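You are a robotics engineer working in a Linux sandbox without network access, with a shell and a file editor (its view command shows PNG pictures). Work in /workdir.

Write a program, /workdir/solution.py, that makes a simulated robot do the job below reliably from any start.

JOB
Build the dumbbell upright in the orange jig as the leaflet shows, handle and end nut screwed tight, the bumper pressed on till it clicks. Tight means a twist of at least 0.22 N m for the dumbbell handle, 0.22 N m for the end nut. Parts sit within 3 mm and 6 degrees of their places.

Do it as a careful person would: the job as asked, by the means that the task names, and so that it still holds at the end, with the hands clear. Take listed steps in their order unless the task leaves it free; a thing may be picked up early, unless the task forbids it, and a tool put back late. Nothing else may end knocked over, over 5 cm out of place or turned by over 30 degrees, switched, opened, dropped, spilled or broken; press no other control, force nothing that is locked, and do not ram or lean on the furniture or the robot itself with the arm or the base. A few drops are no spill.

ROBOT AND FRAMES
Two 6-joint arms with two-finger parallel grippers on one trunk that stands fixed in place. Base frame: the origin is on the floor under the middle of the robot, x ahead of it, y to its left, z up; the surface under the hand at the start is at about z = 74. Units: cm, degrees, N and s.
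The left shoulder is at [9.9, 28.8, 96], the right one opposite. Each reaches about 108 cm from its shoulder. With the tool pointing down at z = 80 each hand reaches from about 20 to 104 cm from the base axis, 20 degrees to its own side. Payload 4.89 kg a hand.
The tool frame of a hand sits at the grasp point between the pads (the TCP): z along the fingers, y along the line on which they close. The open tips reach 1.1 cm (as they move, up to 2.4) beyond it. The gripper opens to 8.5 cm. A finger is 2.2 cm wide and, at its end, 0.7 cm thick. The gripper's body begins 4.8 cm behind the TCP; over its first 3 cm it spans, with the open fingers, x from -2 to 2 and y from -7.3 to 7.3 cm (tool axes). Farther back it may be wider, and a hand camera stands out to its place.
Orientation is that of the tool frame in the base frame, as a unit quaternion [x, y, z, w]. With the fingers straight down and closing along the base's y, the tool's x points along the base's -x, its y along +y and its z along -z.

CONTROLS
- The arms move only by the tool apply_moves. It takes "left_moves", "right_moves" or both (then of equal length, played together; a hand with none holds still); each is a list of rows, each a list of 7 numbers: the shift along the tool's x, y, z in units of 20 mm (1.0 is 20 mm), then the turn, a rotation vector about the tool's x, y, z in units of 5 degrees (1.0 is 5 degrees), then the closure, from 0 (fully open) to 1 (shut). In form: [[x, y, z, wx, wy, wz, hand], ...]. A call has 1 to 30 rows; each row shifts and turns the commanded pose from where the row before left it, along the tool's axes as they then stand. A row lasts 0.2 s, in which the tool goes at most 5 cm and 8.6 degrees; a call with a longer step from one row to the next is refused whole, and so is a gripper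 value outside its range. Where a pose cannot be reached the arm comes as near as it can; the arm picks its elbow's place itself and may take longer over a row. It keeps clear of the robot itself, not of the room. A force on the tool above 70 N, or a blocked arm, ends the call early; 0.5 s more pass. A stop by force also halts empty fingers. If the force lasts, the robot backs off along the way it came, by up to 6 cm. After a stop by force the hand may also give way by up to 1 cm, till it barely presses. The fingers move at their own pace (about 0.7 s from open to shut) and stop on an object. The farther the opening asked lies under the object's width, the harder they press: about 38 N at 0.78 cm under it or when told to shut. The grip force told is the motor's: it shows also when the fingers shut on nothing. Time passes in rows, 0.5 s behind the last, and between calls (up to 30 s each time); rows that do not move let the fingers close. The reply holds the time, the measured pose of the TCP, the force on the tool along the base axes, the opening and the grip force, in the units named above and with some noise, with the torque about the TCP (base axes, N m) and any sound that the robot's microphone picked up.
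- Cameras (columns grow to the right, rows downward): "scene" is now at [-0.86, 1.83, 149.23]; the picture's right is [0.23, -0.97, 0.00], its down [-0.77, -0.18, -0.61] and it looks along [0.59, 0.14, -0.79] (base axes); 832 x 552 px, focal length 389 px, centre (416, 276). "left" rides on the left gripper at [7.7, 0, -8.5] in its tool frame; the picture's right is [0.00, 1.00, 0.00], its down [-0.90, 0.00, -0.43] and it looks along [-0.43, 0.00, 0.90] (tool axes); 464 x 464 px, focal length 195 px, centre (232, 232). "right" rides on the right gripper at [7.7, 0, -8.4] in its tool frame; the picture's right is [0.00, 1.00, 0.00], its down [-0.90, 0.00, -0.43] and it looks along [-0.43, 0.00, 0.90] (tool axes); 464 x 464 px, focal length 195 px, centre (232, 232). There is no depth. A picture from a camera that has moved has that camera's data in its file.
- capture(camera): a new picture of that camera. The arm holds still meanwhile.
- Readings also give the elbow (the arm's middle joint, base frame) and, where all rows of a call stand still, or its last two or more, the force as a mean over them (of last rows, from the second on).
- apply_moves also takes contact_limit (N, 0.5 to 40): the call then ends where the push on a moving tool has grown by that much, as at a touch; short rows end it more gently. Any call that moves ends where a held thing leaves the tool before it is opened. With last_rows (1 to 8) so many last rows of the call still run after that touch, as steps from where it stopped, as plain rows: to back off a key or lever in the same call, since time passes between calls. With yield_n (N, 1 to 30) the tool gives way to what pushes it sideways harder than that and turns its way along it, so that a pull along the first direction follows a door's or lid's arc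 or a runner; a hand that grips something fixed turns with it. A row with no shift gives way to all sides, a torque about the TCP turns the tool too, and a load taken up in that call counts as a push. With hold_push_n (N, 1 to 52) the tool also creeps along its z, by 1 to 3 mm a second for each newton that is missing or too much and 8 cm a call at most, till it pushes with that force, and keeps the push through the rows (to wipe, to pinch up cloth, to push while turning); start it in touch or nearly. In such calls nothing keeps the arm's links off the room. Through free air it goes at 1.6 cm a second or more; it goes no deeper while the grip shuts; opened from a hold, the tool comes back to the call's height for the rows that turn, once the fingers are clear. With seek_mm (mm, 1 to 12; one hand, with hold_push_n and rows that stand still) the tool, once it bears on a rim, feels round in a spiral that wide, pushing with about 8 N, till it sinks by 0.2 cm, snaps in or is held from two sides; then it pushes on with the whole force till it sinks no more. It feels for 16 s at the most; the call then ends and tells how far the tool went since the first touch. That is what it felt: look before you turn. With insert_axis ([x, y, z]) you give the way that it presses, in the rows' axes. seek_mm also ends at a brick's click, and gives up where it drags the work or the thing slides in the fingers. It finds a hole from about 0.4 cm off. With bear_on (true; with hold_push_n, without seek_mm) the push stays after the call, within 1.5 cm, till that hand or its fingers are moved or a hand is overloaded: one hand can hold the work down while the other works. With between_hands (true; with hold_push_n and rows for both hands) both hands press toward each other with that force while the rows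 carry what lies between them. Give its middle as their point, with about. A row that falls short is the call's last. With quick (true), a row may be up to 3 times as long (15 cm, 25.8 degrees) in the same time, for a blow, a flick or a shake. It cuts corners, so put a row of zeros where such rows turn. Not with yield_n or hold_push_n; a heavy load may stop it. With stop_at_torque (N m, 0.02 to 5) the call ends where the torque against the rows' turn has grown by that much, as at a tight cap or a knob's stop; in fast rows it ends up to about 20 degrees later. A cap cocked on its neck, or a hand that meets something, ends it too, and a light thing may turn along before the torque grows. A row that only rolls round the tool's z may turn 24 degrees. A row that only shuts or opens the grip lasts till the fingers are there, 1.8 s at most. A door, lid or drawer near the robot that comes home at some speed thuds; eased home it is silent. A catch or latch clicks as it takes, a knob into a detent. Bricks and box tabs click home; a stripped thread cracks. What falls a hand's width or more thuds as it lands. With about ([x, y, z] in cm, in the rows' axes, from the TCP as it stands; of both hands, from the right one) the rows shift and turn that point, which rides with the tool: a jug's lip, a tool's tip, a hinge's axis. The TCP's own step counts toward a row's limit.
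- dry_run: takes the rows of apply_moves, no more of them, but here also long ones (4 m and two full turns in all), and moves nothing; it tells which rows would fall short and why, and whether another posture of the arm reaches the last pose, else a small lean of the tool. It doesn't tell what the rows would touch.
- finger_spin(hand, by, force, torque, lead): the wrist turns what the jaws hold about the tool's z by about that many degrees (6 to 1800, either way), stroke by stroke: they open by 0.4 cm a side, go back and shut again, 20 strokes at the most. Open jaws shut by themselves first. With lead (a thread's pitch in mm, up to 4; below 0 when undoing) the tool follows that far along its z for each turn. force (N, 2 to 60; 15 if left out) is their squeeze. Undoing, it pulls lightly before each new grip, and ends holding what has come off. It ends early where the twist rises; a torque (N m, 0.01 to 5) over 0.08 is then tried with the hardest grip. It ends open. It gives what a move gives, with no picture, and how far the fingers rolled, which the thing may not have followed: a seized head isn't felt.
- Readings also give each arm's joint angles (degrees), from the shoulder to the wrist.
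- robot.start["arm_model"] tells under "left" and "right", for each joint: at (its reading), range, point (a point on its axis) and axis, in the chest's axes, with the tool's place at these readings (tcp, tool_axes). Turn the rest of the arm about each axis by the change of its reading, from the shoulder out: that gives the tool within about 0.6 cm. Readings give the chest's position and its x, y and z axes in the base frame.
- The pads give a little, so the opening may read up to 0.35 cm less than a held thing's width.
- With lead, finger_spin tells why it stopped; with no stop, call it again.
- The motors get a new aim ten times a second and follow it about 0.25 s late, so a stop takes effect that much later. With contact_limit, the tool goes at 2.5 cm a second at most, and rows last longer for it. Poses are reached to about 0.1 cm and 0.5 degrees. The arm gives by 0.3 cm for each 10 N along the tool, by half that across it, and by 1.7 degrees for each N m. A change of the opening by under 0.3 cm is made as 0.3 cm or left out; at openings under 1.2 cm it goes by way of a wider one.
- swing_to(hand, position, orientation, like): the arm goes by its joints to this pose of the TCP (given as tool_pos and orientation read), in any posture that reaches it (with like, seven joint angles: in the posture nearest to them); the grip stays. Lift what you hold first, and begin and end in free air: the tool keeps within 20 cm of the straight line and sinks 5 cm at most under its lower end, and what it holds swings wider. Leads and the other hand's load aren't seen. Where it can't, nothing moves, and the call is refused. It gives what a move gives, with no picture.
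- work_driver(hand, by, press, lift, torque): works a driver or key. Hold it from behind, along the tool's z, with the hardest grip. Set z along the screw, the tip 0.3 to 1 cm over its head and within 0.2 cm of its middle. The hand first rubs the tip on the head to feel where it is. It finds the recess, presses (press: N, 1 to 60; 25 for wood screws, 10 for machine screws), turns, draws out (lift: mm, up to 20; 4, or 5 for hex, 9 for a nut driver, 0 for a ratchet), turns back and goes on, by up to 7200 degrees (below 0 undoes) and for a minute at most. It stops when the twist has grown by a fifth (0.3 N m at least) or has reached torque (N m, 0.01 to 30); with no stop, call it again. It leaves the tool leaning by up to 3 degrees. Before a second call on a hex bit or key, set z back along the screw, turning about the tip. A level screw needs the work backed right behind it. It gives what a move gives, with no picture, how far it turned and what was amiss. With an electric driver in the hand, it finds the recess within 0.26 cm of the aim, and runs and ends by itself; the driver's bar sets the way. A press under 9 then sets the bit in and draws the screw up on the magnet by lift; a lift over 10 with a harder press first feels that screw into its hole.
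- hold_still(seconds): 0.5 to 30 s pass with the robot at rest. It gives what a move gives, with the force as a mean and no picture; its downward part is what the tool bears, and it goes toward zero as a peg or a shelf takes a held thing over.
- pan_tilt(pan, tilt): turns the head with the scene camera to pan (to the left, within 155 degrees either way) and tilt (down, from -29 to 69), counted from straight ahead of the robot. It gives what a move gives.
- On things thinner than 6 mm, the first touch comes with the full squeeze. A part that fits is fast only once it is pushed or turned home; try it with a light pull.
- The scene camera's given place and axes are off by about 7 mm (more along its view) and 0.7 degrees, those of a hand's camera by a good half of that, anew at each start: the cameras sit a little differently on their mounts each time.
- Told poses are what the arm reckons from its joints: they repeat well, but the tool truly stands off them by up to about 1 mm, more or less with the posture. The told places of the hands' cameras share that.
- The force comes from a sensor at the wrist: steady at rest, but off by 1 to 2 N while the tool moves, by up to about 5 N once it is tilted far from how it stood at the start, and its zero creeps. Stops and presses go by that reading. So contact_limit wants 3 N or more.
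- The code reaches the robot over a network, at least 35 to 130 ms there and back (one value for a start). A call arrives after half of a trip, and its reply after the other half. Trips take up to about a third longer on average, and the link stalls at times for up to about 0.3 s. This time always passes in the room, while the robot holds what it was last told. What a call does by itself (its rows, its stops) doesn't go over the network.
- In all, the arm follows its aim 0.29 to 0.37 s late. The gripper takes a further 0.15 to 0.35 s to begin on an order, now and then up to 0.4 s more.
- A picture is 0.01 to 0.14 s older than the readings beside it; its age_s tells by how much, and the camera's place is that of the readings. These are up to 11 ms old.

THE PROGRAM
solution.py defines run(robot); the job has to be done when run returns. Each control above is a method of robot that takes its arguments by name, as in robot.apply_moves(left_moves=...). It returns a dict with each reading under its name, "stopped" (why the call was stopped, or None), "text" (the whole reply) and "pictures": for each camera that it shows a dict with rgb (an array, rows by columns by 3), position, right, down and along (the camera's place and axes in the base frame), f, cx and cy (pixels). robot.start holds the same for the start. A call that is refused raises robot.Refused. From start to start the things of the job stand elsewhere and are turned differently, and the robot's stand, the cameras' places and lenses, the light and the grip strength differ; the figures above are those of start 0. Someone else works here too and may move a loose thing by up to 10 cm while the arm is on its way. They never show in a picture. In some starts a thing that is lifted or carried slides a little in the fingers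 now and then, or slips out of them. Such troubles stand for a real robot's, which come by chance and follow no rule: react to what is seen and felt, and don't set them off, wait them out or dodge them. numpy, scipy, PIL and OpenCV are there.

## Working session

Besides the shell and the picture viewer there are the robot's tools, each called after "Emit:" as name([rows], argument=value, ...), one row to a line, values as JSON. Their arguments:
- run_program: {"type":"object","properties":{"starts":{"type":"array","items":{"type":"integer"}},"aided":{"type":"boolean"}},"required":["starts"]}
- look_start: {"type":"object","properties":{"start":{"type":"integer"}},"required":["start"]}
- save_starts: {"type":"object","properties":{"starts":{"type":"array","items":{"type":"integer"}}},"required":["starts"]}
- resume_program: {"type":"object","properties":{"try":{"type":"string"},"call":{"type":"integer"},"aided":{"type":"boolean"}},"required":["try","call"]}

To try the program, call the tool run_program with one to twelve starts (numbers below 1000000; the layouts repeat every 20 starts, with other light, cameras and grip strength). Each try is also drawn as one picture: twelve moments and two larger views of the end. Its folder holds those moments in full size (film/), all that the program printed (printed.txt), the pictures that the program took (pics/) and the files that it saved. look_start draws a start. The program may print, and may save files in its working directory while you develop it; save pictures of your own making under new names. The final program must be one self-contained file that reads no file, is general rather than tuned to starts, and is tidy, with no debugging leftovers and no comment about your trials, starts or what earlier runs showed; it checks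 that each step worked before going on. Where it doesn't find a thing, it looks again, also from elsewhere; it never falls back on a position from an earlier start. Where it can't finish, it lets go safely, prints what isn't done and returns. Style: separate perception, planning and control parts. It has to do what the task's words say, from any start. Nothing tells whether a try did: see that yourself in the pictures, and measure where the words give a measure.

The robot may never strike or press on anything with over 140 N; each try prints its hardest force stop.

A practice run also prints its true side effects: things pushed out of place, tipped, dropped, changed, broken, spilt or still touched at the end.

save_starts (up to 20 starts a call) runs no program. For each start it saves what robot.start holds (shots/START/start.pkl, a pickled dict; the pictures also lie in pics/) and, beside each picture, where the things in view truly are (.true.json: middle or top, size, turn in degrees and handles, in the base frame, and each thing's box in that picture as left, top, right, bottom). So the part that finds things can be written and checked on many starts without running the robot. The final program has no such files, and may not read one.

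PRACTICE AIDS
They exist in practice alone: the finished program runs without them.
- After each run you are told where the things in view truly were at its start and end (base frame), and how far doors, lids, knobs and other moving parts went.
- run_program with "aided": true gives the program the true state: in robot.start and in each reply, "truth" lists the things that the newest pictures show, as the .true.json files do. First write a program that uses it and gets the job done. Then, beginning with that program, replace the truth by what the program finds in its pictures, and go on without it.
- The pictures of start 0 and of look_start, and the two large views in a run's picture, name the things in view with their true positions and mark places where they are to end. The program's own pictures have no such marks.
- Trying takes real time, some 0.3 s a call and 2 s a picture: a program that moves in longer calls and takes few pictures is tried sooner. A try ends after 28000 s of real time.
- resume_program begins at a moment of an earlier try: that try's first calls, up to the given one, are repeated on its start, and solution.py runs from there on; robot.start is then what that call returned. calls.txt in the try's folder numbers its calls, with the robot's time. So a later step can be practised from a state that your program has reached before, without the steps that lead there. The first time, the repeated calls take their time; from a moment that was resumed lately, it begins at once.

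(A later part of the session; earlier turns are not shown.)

Emit:
run_program(starts=[20,35,28,29,38,43], aided=true)

```text
start 20: the program ran to its end; ended at 94 s after 71 calls; force stops 0; side effects: none; picture: runs/016_start20/film.png
truly, at the start (base frame, cm): studded head middle [62.7, 31.7, 77.8], turned 178.0 degrees; green weight disc middle [91.4, -11.0, 74.5], turned 171.0 degrees; yellow weight disc middle [70.6, 38.7, 74.5], turned 90.0 degrees; blue weight disc middle [44.5, 18.1, 74.6], turned 34.0 degrees; red weight disc middle [45.3, 28.1, 74.7], turned -100.0 degrees; red weight disc middle [53.3, 40.7, 74.7], turned 162.0 degrees; blue weight disc middle [75.7, 9.4, 74.6], turned -131.0 degrees; yellow weight disc middle [54.8, 21.1, 74.5], turned 140.0 degrees; green weight disc middle [74.6, -18.5, 74.5], turned -112.0 degrees; dumbbell handle middle [48.0, -13.0, 75.9], turned -124.0 degrees; end nut middle [77.8, 19.2, 75.2], turned 140.0 degrees; end bumper middle [48.9, 9.1, 74.6], turned 69.0 degrees; leaflet middle [88.4, 46.3, 87.3], turned -95.0 degrees
truly, at the end (base frame, cm): studded head middle [62.7, 31.7, 77.8], turned 178.0 degrees; green weight disc middle [91.4, -11.0, 74.5], turned 171.0 degrees; yellow weight disc middle [70.6, 38.7, 74.5], turned 90.0 degrees; blue weight disc middle [44.5, 18.1, 74.6], turned 34.0 degrees; red weight disc middle [45.3, 28.1, 74.7], turned -100.0 degrees; red weight disc middle [53.3, 40.7, 74.7], turned 162.0 degrees; blue weight disc middle [75.7, 9.4, 74.6], turned -131.0 degrees; yellow weight disc middle [54.8, 21.1, 74.5], turned 140.0 degrees; green weight disc middle [74.6, -18.5, 74.5], turned -112.0 degrees; dumbbell handle middle [48.0, -13.0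, 75.9], turned -124.0 degrees; end nut middle [77.8, 19.2, 75.2], turned 140.0 degrees; end bumper middle [48.9, 9.1, 74.6], turned 69.0 degrees
jig [66.5 20. ] 12 [78.78672116 47.14105292 -5.        ]
skip right -40
skip right 70
skip right 60
skip green
clock 94.4

start 35: the program ran to its end; ended at 107 s after 77 calls; force stops 0; side effects: none; picture: runs/016_start35/film.png
truly, at the start (base frame, cm): studded head middle [67.2, 18.9, 77.8], turned 95.0 degrees; green weight disc middle [72.7, 6.3, 74.5], turned -126.0 degrees; yellow weight disc middle [65.9, 59.4, 74.5], turned 46.0 degrees; blue weight disc middle [62.7, 4.9, 74.6], turned -49.0 degrees; red weight disc middle [50.1, 36.8, 74.7], turned -26.0 degrees; red weight disc middle [62.0, 34.8, 74.7], turned 155.0 degrees; blue weight disc middle [64.6, -15.5, 74.6], turned 137.0 degrees; yellow weight disc middle [44.2, 60.5, 74.5], turned -128.0 degrees; green weight disc middle [75.3, -14.1, 74.5], turned 49.0 degrees; dumbbell handle middle [48.9, -3.7, 75.9], turned 33.0 degrees; end nut middle [51.9, 10.0, 75.2], turned -166.0 degrees; end bumper middle [48.6, 22.0, 74.6], turned 27.0 degrees; leaflet middle [83.3, 36.3, 87.3], turned -89.0 degrees
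truly, at the end (base frame, cm): studded head middle [67.2, 18.9, 77.8], turned 95.0 degrees; green weight disc middle [72.7, 6.3, 74.5], turned -126.0 degrees; yellow weight disc middle [65.9, 59.4, 74.5], turned 46.0 degrees; blue weight disc middle [62.7, 4.9, 74.6], turned -49.0 degrees; red weight disc middle [50.1, 36.8, 74.7], turned -26.0 degrees; red weight disc middle [62.0, 34.8, 74.7], turned 155.0 degrees; blue weight disc middle [64.6, -15.5, 74.6], turned 137.0 degrees; yellow weight disc middle [44.2, 60.5, 74.5], turned -128.0 degrees; green weight disc middle [75.3, -14.1, 74.5], turned 49.0 degrees; dumbbell handle middle [48.9, -3.7, 75.9], turned 33.0 degrees; end nut middle [51.9, 10.0, 75.2], turned -166.0 degrees; end bumper middle [48.6, 22.0, 74.6], turned 27.0 degrees
jig [57.75 19.75] 12 [73.65146974 36.13158428  1.        ]
skip right -40
skip right 60
clock 107.0

start 28: the program ran to its end; ended at 98 s after 71 calls; force stops 0; side effects: none; picture: runs/016_start28/film.png
truly, at the start (base frame, cm): studded head middle [76.3, 51.8, 77.8], turned -62.0 degrees; green weight disc middle [52.6, -19.1, 74.5], turned 78.0 degrees; yellow weight disc middle [71.0, 41.2, 74.5], turned 16.0 degrees; blue weight disc middle [50.1, -3.3, 74.6], turned 82.0 degrees; red weight disc middle [63.3, 30.2, 74.7], turned -84.0 degrees; red weight disc middle [75.5, 23.1, 74.7], turned 66.0 degrees; blue weight disc middle [77.6, 12.5, 74.6], turned -48.0 degrees; yellow weight disc middle [50.6, 40.9, 74.5], turned -162.0 degrees; green weight disc middle [80.5, 2.8, 74.5], turned 91.0 degrees; dumbbell handle middle [56.7, -13.6, 75.9], turned -130.0 degrees; end nut middle [59.5, 3.3, 75.2], turned -27.0 degrees; end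 bumper middle [57.7, 12.7, 74.6], turned 156.0 degrees; leaflet middle [91.3, 39.4, 87.3], turned -89.0 degrees
truly, at the end (base frame, cm): studded head middle [76.3, 51.8, 77.8], turned -62.0 degrees; green weight disc middle [52.6, -19.1, 74.5], turned 78.0 degrees; yellow weight disc middle [71.0, 41.2, 74.5], turned 16.0 degrees; blue weight disc middle [50.1, -3.3, 74.6], turned 82.0 degrees; red weight disc middle [63.3, 30.2, 74.7], turned -84.0 degrees; red weight disc middle [75.5, 23.1, 74.7], turned 66.0 degrees; blue weight disc middle [77.6, 12.5, 74.6], turned -48.0 degrees; yellow weight disc middle [50.6, 40.9, 74.5], turned -162.0 degrees; green weight disc middle [80.5, 2.8, 74.5], turned 91.0 degrees; dumbbell handle middle [56.7, -13.6, 75.9], turned -130.0 degrees; end nut middle [59.5, 3.3, 75.2], turned -27.0 degrees; end bumper middle [57.7, 12.7, 74.6], turned 156.0 degrees
jig [63.75 18.5 ] 12 [81.65146974 39.23158428  1.        ]
skip right -40
skip right 60
clock 97.5

start 29: the program ran to its end; ended at 117 s after 83 calls; force stops 0; side effects: none; picture: runs/016_start29/film.png
truly, at the start (base frame, cm): studded head middle [36.4, 3.5, 77.8], turned 118.0 degrees; green weight disc middle [40.7, -19.3, 74.5], turned 74.0 degrees; yellow weight disc middle [47.2, 9.9, 74.5], turned -178.0 degrees; blue weight disc middle [50.8, -18.0, 74.6], turned -144.0 degrees; red weight disc middle [64.1, 5.3, 74.7], turned 130.0 degrees; red weight disc middle [62.7, 23.8, 74.7], turned -111.0 degrees; blue weight disc middle [62.3, -29.0, 74.6], turned 14.0 degrees; yellow weight disc middle [50.6, 27.9, 74.5], turned -21.0 degrees; green weight disc middle [48.5, -1.4, 74.5], turned -166.0 degrees; dumbbell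 handle middle [54.0, -31.2, 75.9], turned 9.0 degrees; end nut middle [83.6, -12.6, 75.2], turned -140.0 degrees; end bumper middle [64.5, -19.1, 74.6], turned -162.0 degrees; balm tin middle [53.8, -77.0, 75.1], turned -82.0 degrees; leaflet middle [81.0, 20.8, 87.3], turned -90.0 degrees; sports tape roll middle [42.8, -77.0, 75.2], turned 90.0 degrees
truly, at the end (base frame, cm): studded head middle [36.4, 3.5, 77.8], turned 118.0 degrees; green weight disc middle [40.7, -19.3, 74.5], turned 74.0 degrees; yellow weight disc middle [47.2, 9.9, 74.5], turned -178.0 degrees; blue weight disc middle [50.8, -18.0, 74.6], turned -144.0 degrees; red weight disc middle [64.1, 5.3, 74.7], turned 130.0 degrees; red weight disc middle [62.7, 23.8, 74.7], turned -111.0 degrees; blue weight disc middle [62.3, -29.0, 74.6], turned 14.0 degrees; yellow weight disc middle [50.6, 27.9, 74.5], turned -21.0 degrees; green weight disc middle [48.5, -1.4, 74.5], turned -166.0 degrees; dumbbell handle middle [54.0, -31.2, 75.9], turned 9.0 degrees; end nut middle [83.6, -12.6, 75.2], turned -140.0 degrees; end bumper middle [64.5, -19.1, 74.6], turned -162.0 degrees
jig [58.25  0.25] 12 [71.35 20.8   0.  ]
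clock 116.8

start 38: the program ran to its end; ended at 99 s after 74 calls; force stops 0; side effects: none; picture: runs/016_start38/film.png
truly, at the start (base frame, cm): studded head middle [57.7, 6.1, 77.8], turned 116.0 degrees; green weight disc middle [54.9, -6.0, 74.5], turned -124.0 degrees; yellow weight disc middle [55.1, 18.4, 74.5], turned -25.0 degrees; blue weight disc middle [80.4, -19.1, 74.6], turned 113.0 degrees; red weight disc middle [77.8, 2.8, 74.7], turned 138.0 degrees; red weight disc middle [75.3, 23.2, 74.7], turned -158.0 degrees; blue weight disc middle [74.5, -10.7, 74.6], turned 97.0 degrees; yellow weight disc middle [63.8, 32.3, 74.5], turned -128.0 degrees; green weight disc middle [63.4, -20.1, 74.5], turned -148.0 degrees; dumbbell handle middle [66.7, -30.0, 75.9], turned 108.0 degrees; end nut middle [77.0, -34.1, 75.2], turned 106.0 degrees; end bumper middle [46.9, -33.7, 74.6], turned 128.0 degrees; leaflet middle [96.7, 11.7, 87.3], turned -88.0 degrees
truly, at the end (base frame, cm): studded head middle [57.7, 6.1, 77.8], turned 116.0 degrees; green weight disc middle [54.9, -6.0, 74.5], turned -124.0 degrees; yellow weight disc middle [55.1, 18.4, 74.5], turned -25.0 degrees; blue weight disc middle [80.4, -19.1, 74.6], turned 113.0 degrees; red weight disc middle [77.8, 2.8, 74.7], turned 138.0 degrees; red weight disc middle [75.3, 23.2, 74.7], turned -158.0 degrees; blue weight disc middle [74.5, -10.7, 74.6], turned 97.0 degrees; yellow weight disc middle [63.8, 32.3, 74.5], turned -128.0 degrees; green weight disc middle [63.4, -20.1, 74.5], turned -148.0 degrees; dumbbell handle middle [66.7, -30.0, 75.9], turned 108.0 degrees; end nut middle [77.0, -34.1, 75.2], turned 106.0 degrees; end bumper middle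 [46.9, -33.7, 74.6], turned 128.0 degrees
jig [68.25 -2.25] 12 [87.05587852 11.36321986  2.        ]
skip left -40
clock 98.8

start 43: the program ran to its end; ended at 100 s after 74 calls; force stops 0; side effects: none; picture: runs/016_start43/film.png
truly, at the start (base frame, cm): studded head middle [55.6, 31.9, 77.8], turned -45.0 degrees; green weight disc middle [68.3, -6.7, 74.5], turned -87.0 degrees; yellow weight disc middle [61.4, 14.5, 74.5], turned 63.0 degrees; blue weight disc middle [87.9, -9.3, 74.6], turned 156.0 degrees; red weight disc middle [76.5, -4.2, 74.7], turned 108.0 degrees; red weight disc middle [72.2, 33.7, 74.7], turned 103.0 degrees; blue weight disc middle [55.2, -6.1, 74.6], turned -156.0 degrees; yellow weight disc middle [78.2, 20.6, 74.5], turned -59.0 degrees; green weight disc middle [79.0, -16.1, 74.5], turned 47.0 degrees; dumbbell handle middle [65.3, -21.2, 75.9], turned 145.0 degrees; end nut middle [80.1, -31.3, 75.2], turned -2.0 degrees; end bumper middle [56.5, 7.3, 74.6], turned 9.0 degrees; leaflet middle [96.5, 20.8, 87.3], turned -87.0 degrees
truly, at the end (base frame, cm): studded head middle [55.6, 31.9, 77.8], turned -45.0 degrees; green weight disc middle [68.3, -6.7, 74.5], turned -87.0 degrees; yellow weight disc middle [61.4, 14.5, 74.5], turned 63.0 degrees; blue weight disc middle [87.9, -9.3, 74.6], turned 156.0 degrees; red weight disc middle [76.5, -4.2, 74.7], turned 108.0 degrees; red weight disc middle [72.2, 33.7, 74.7], turned 103.0 degrees; blue weight disc middle [55.2, -6.1, 74.6], turned -156.0 degrees; yellow weight disc middle [78.2, 20.6, 74.5], turned -59.0 degrees; green weight disc middle [79.0, -16.1, 74.5], turned 47.0 degrees; dumbbell handle middle [65.3, -21.2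, 75.9], turned 145.0 degrees; end nut middle [80.1, -31.3, 75.2], turned -2.0 degrees; end bumper middle [56.5, 7.3, 74.6], turned 9.0 degrees
jig [67.25  3.25] 12 [86.86322499 20.29495802  3.        ]
clock 100.2
```

```bash
cd /workdir; cat > dev/data.py <<'E'
import sys,glob,pickle,time,importlib,numpy as np,cv2,os
sys.path.insert(0,'/workdir')
np.set_printoptions(suppress=True,precision=2,linewidth=200)
def load(f): return pickle.load(open(f,'rb'))
def save(ims,cols,f='/workdir/pics/m1.png'):
    h=max(i.shape[0] for i in ims);w=max(i.shape[1] for i in ims)
    W=np.zeros((h*((len(ims)+cols-1)//cols),w*cols,3),np.uint8)
    for k,i in enumerate(ims):
        if i.ndim==2: i=np.repeat((np.clip(i,0,1)*255).astype(np.uint8)[...,None],3,2)
        W[k//cols*h:k//cols*h+i.shape[0],k%cols*w:k%cols*w+i.shape[1]]=i
    cv2.imwrite(f,W[...,::-1])
if os.path.exists('/workdir/pics/m1.png'): os.remove('/workdir/pics/m1.png')
E
python - <<'E'
import sys; sys.path.insert(0,'dev')
from data import *
ims=[]
for k in ('head','nut','bumper','green'):
    for d in sorted(glob.glob('runs/016_*')):
        fs=glob.glob(f'{d}/look*{k}.pkl')
        im=load(fs[0])['P']['rgb'][170:270,182:282] if fs else np.zeros((100,100,3),np.uint8)
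        ims.append(cv2.resize(im,None,fx=2.4,fy=2.4,interpolation=cv2.INTER_CUBIC))
save(ims,6)
ims=[load(glob.glob(f'{d}/look*handle.pkl')[0])['P']['rgb'] for d in sorted(glob.glob('runs/016_*'))]
save(ims,3,'pics/m2.png')
E
```

```text
(no output)
```

View /workdir/pics/m1.png

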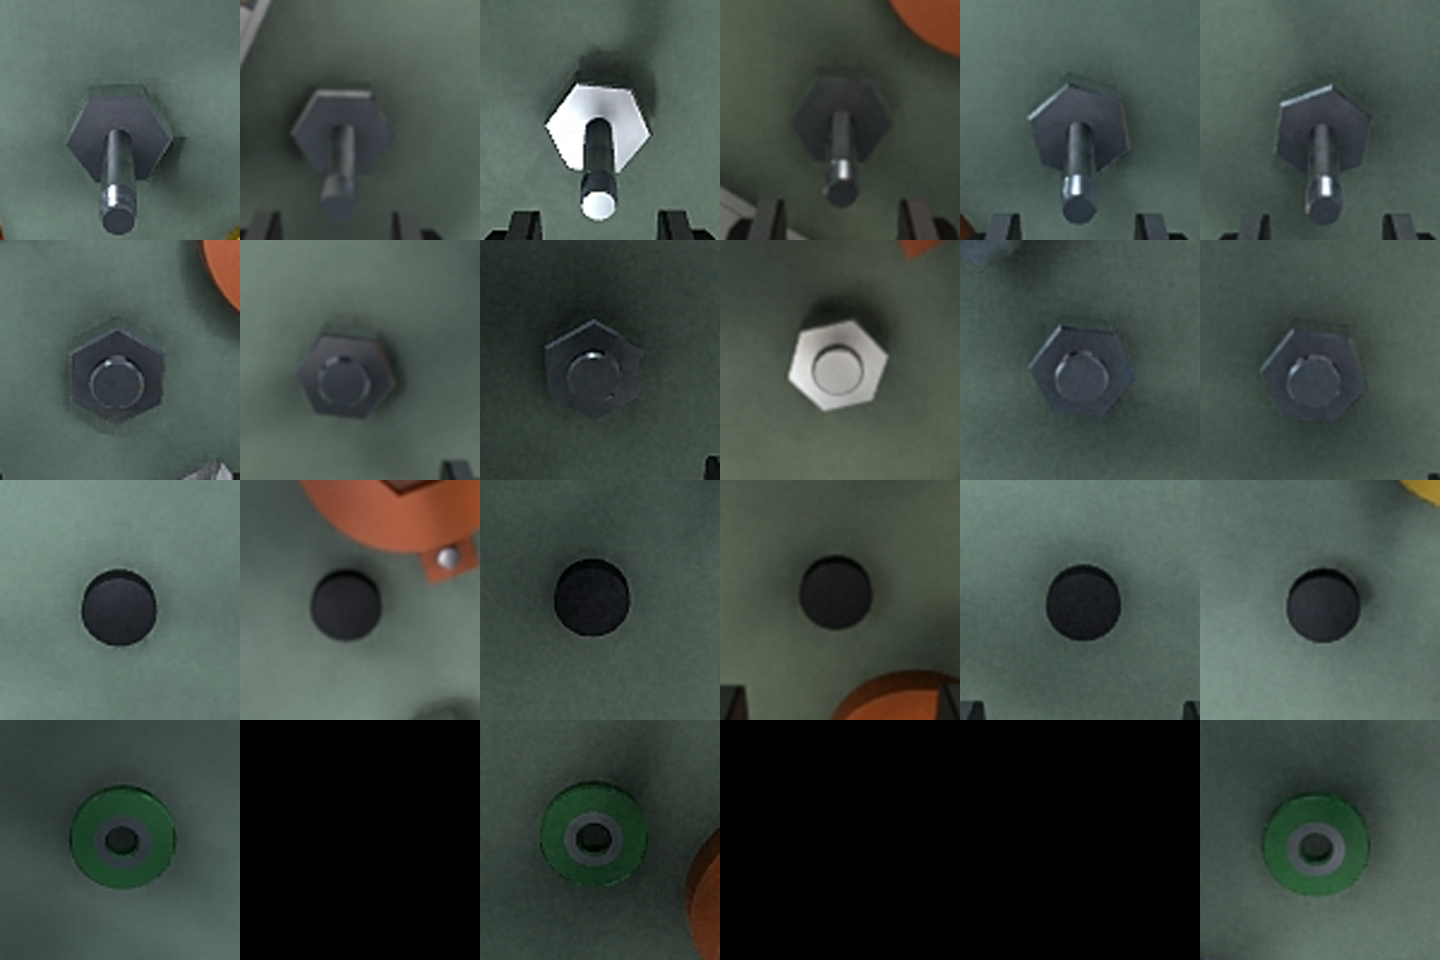

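View /workdir/pics/m2.png

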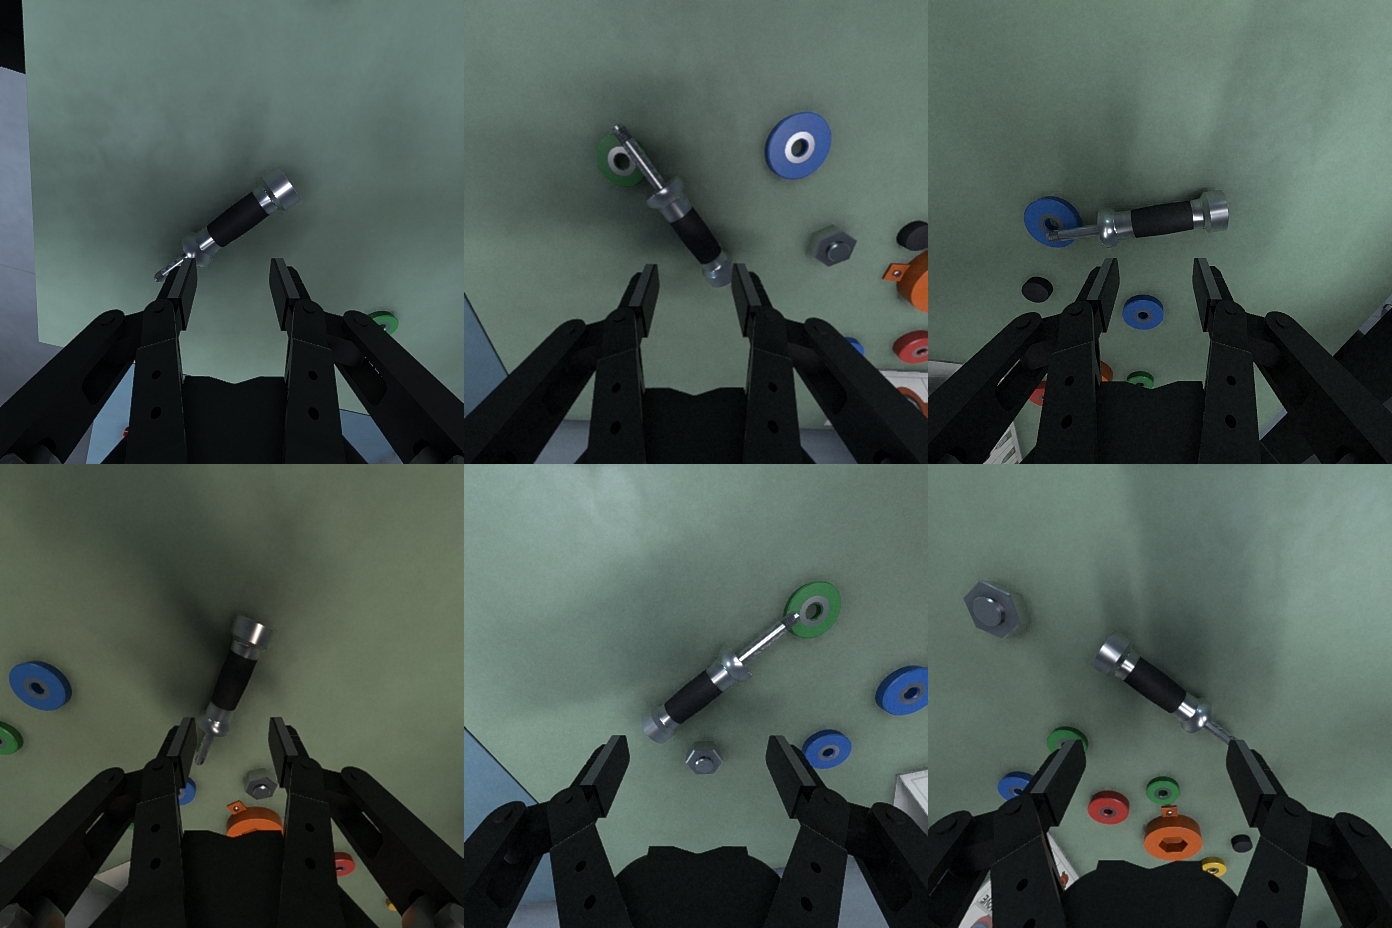

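```bash
cd /workdir; python - <<'E'
import sys; sys.path.insert(0,'dev')
from data import *
def feats(rgb,sig):
    L=np.log(cv2.GaussianBlur(rgb.astype(np.float32),(0,0),sig)+8)
    m=(L[...,0]+L[...,2])/2-L[...,1]; t=(L[...,0]-L[...,2])/2; l=L.mean(2)
    return m,t,l
ims=[]
for d in sorted(glob.glob('runs/016_*'))[:4]:
    rgb=load(d+'/scene.pkl')['P']['rgb']; m,t,l=feats(rgb,.8)
    print(np.median(m[250:330,300:520]),np.median(t[250:330,300:520]),np.median(l[250:330,300:520]))
    ims.append(((m-np.median(m[250:330,300:520]))/.25+.3)[120:400,200:660])
    rgb=load(glob.glob(f'{d}/look*handle.pkl')[0])['P']['rgb']; m,t,l=feats(rgb,.8)
    print('  ',np.median(m[:250]),np.median(t[:250]),np.median(l[:250]))
    ims.append(((m-np.median(m[:250]))/.25+.3)[60:340])
    rgb=load(glob.glob(f'{d}/look*head.pkl')[0])['P']['rgb']; m,t,l=feats(rgb,.8)
    ims.append(((m-np.median(m[:250]))/.25+.3)[60:340])
save(ims,3)
E
```

```text
-0.11982322 -0.06357491 4.8137474
   -0.10926151 -0.06728256 4.7420187
-0.118247986 -0.0065551996 4.8754706
   -0.11385894 -0.044024706 4.716018
-0.1389842 -0.033583045 4.5788283
   -0.13911414 -0.03960514 4.746045
-0.14884448 0.041564465 4.6550827
   -0.14331532 0.044122696 4.518157
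```

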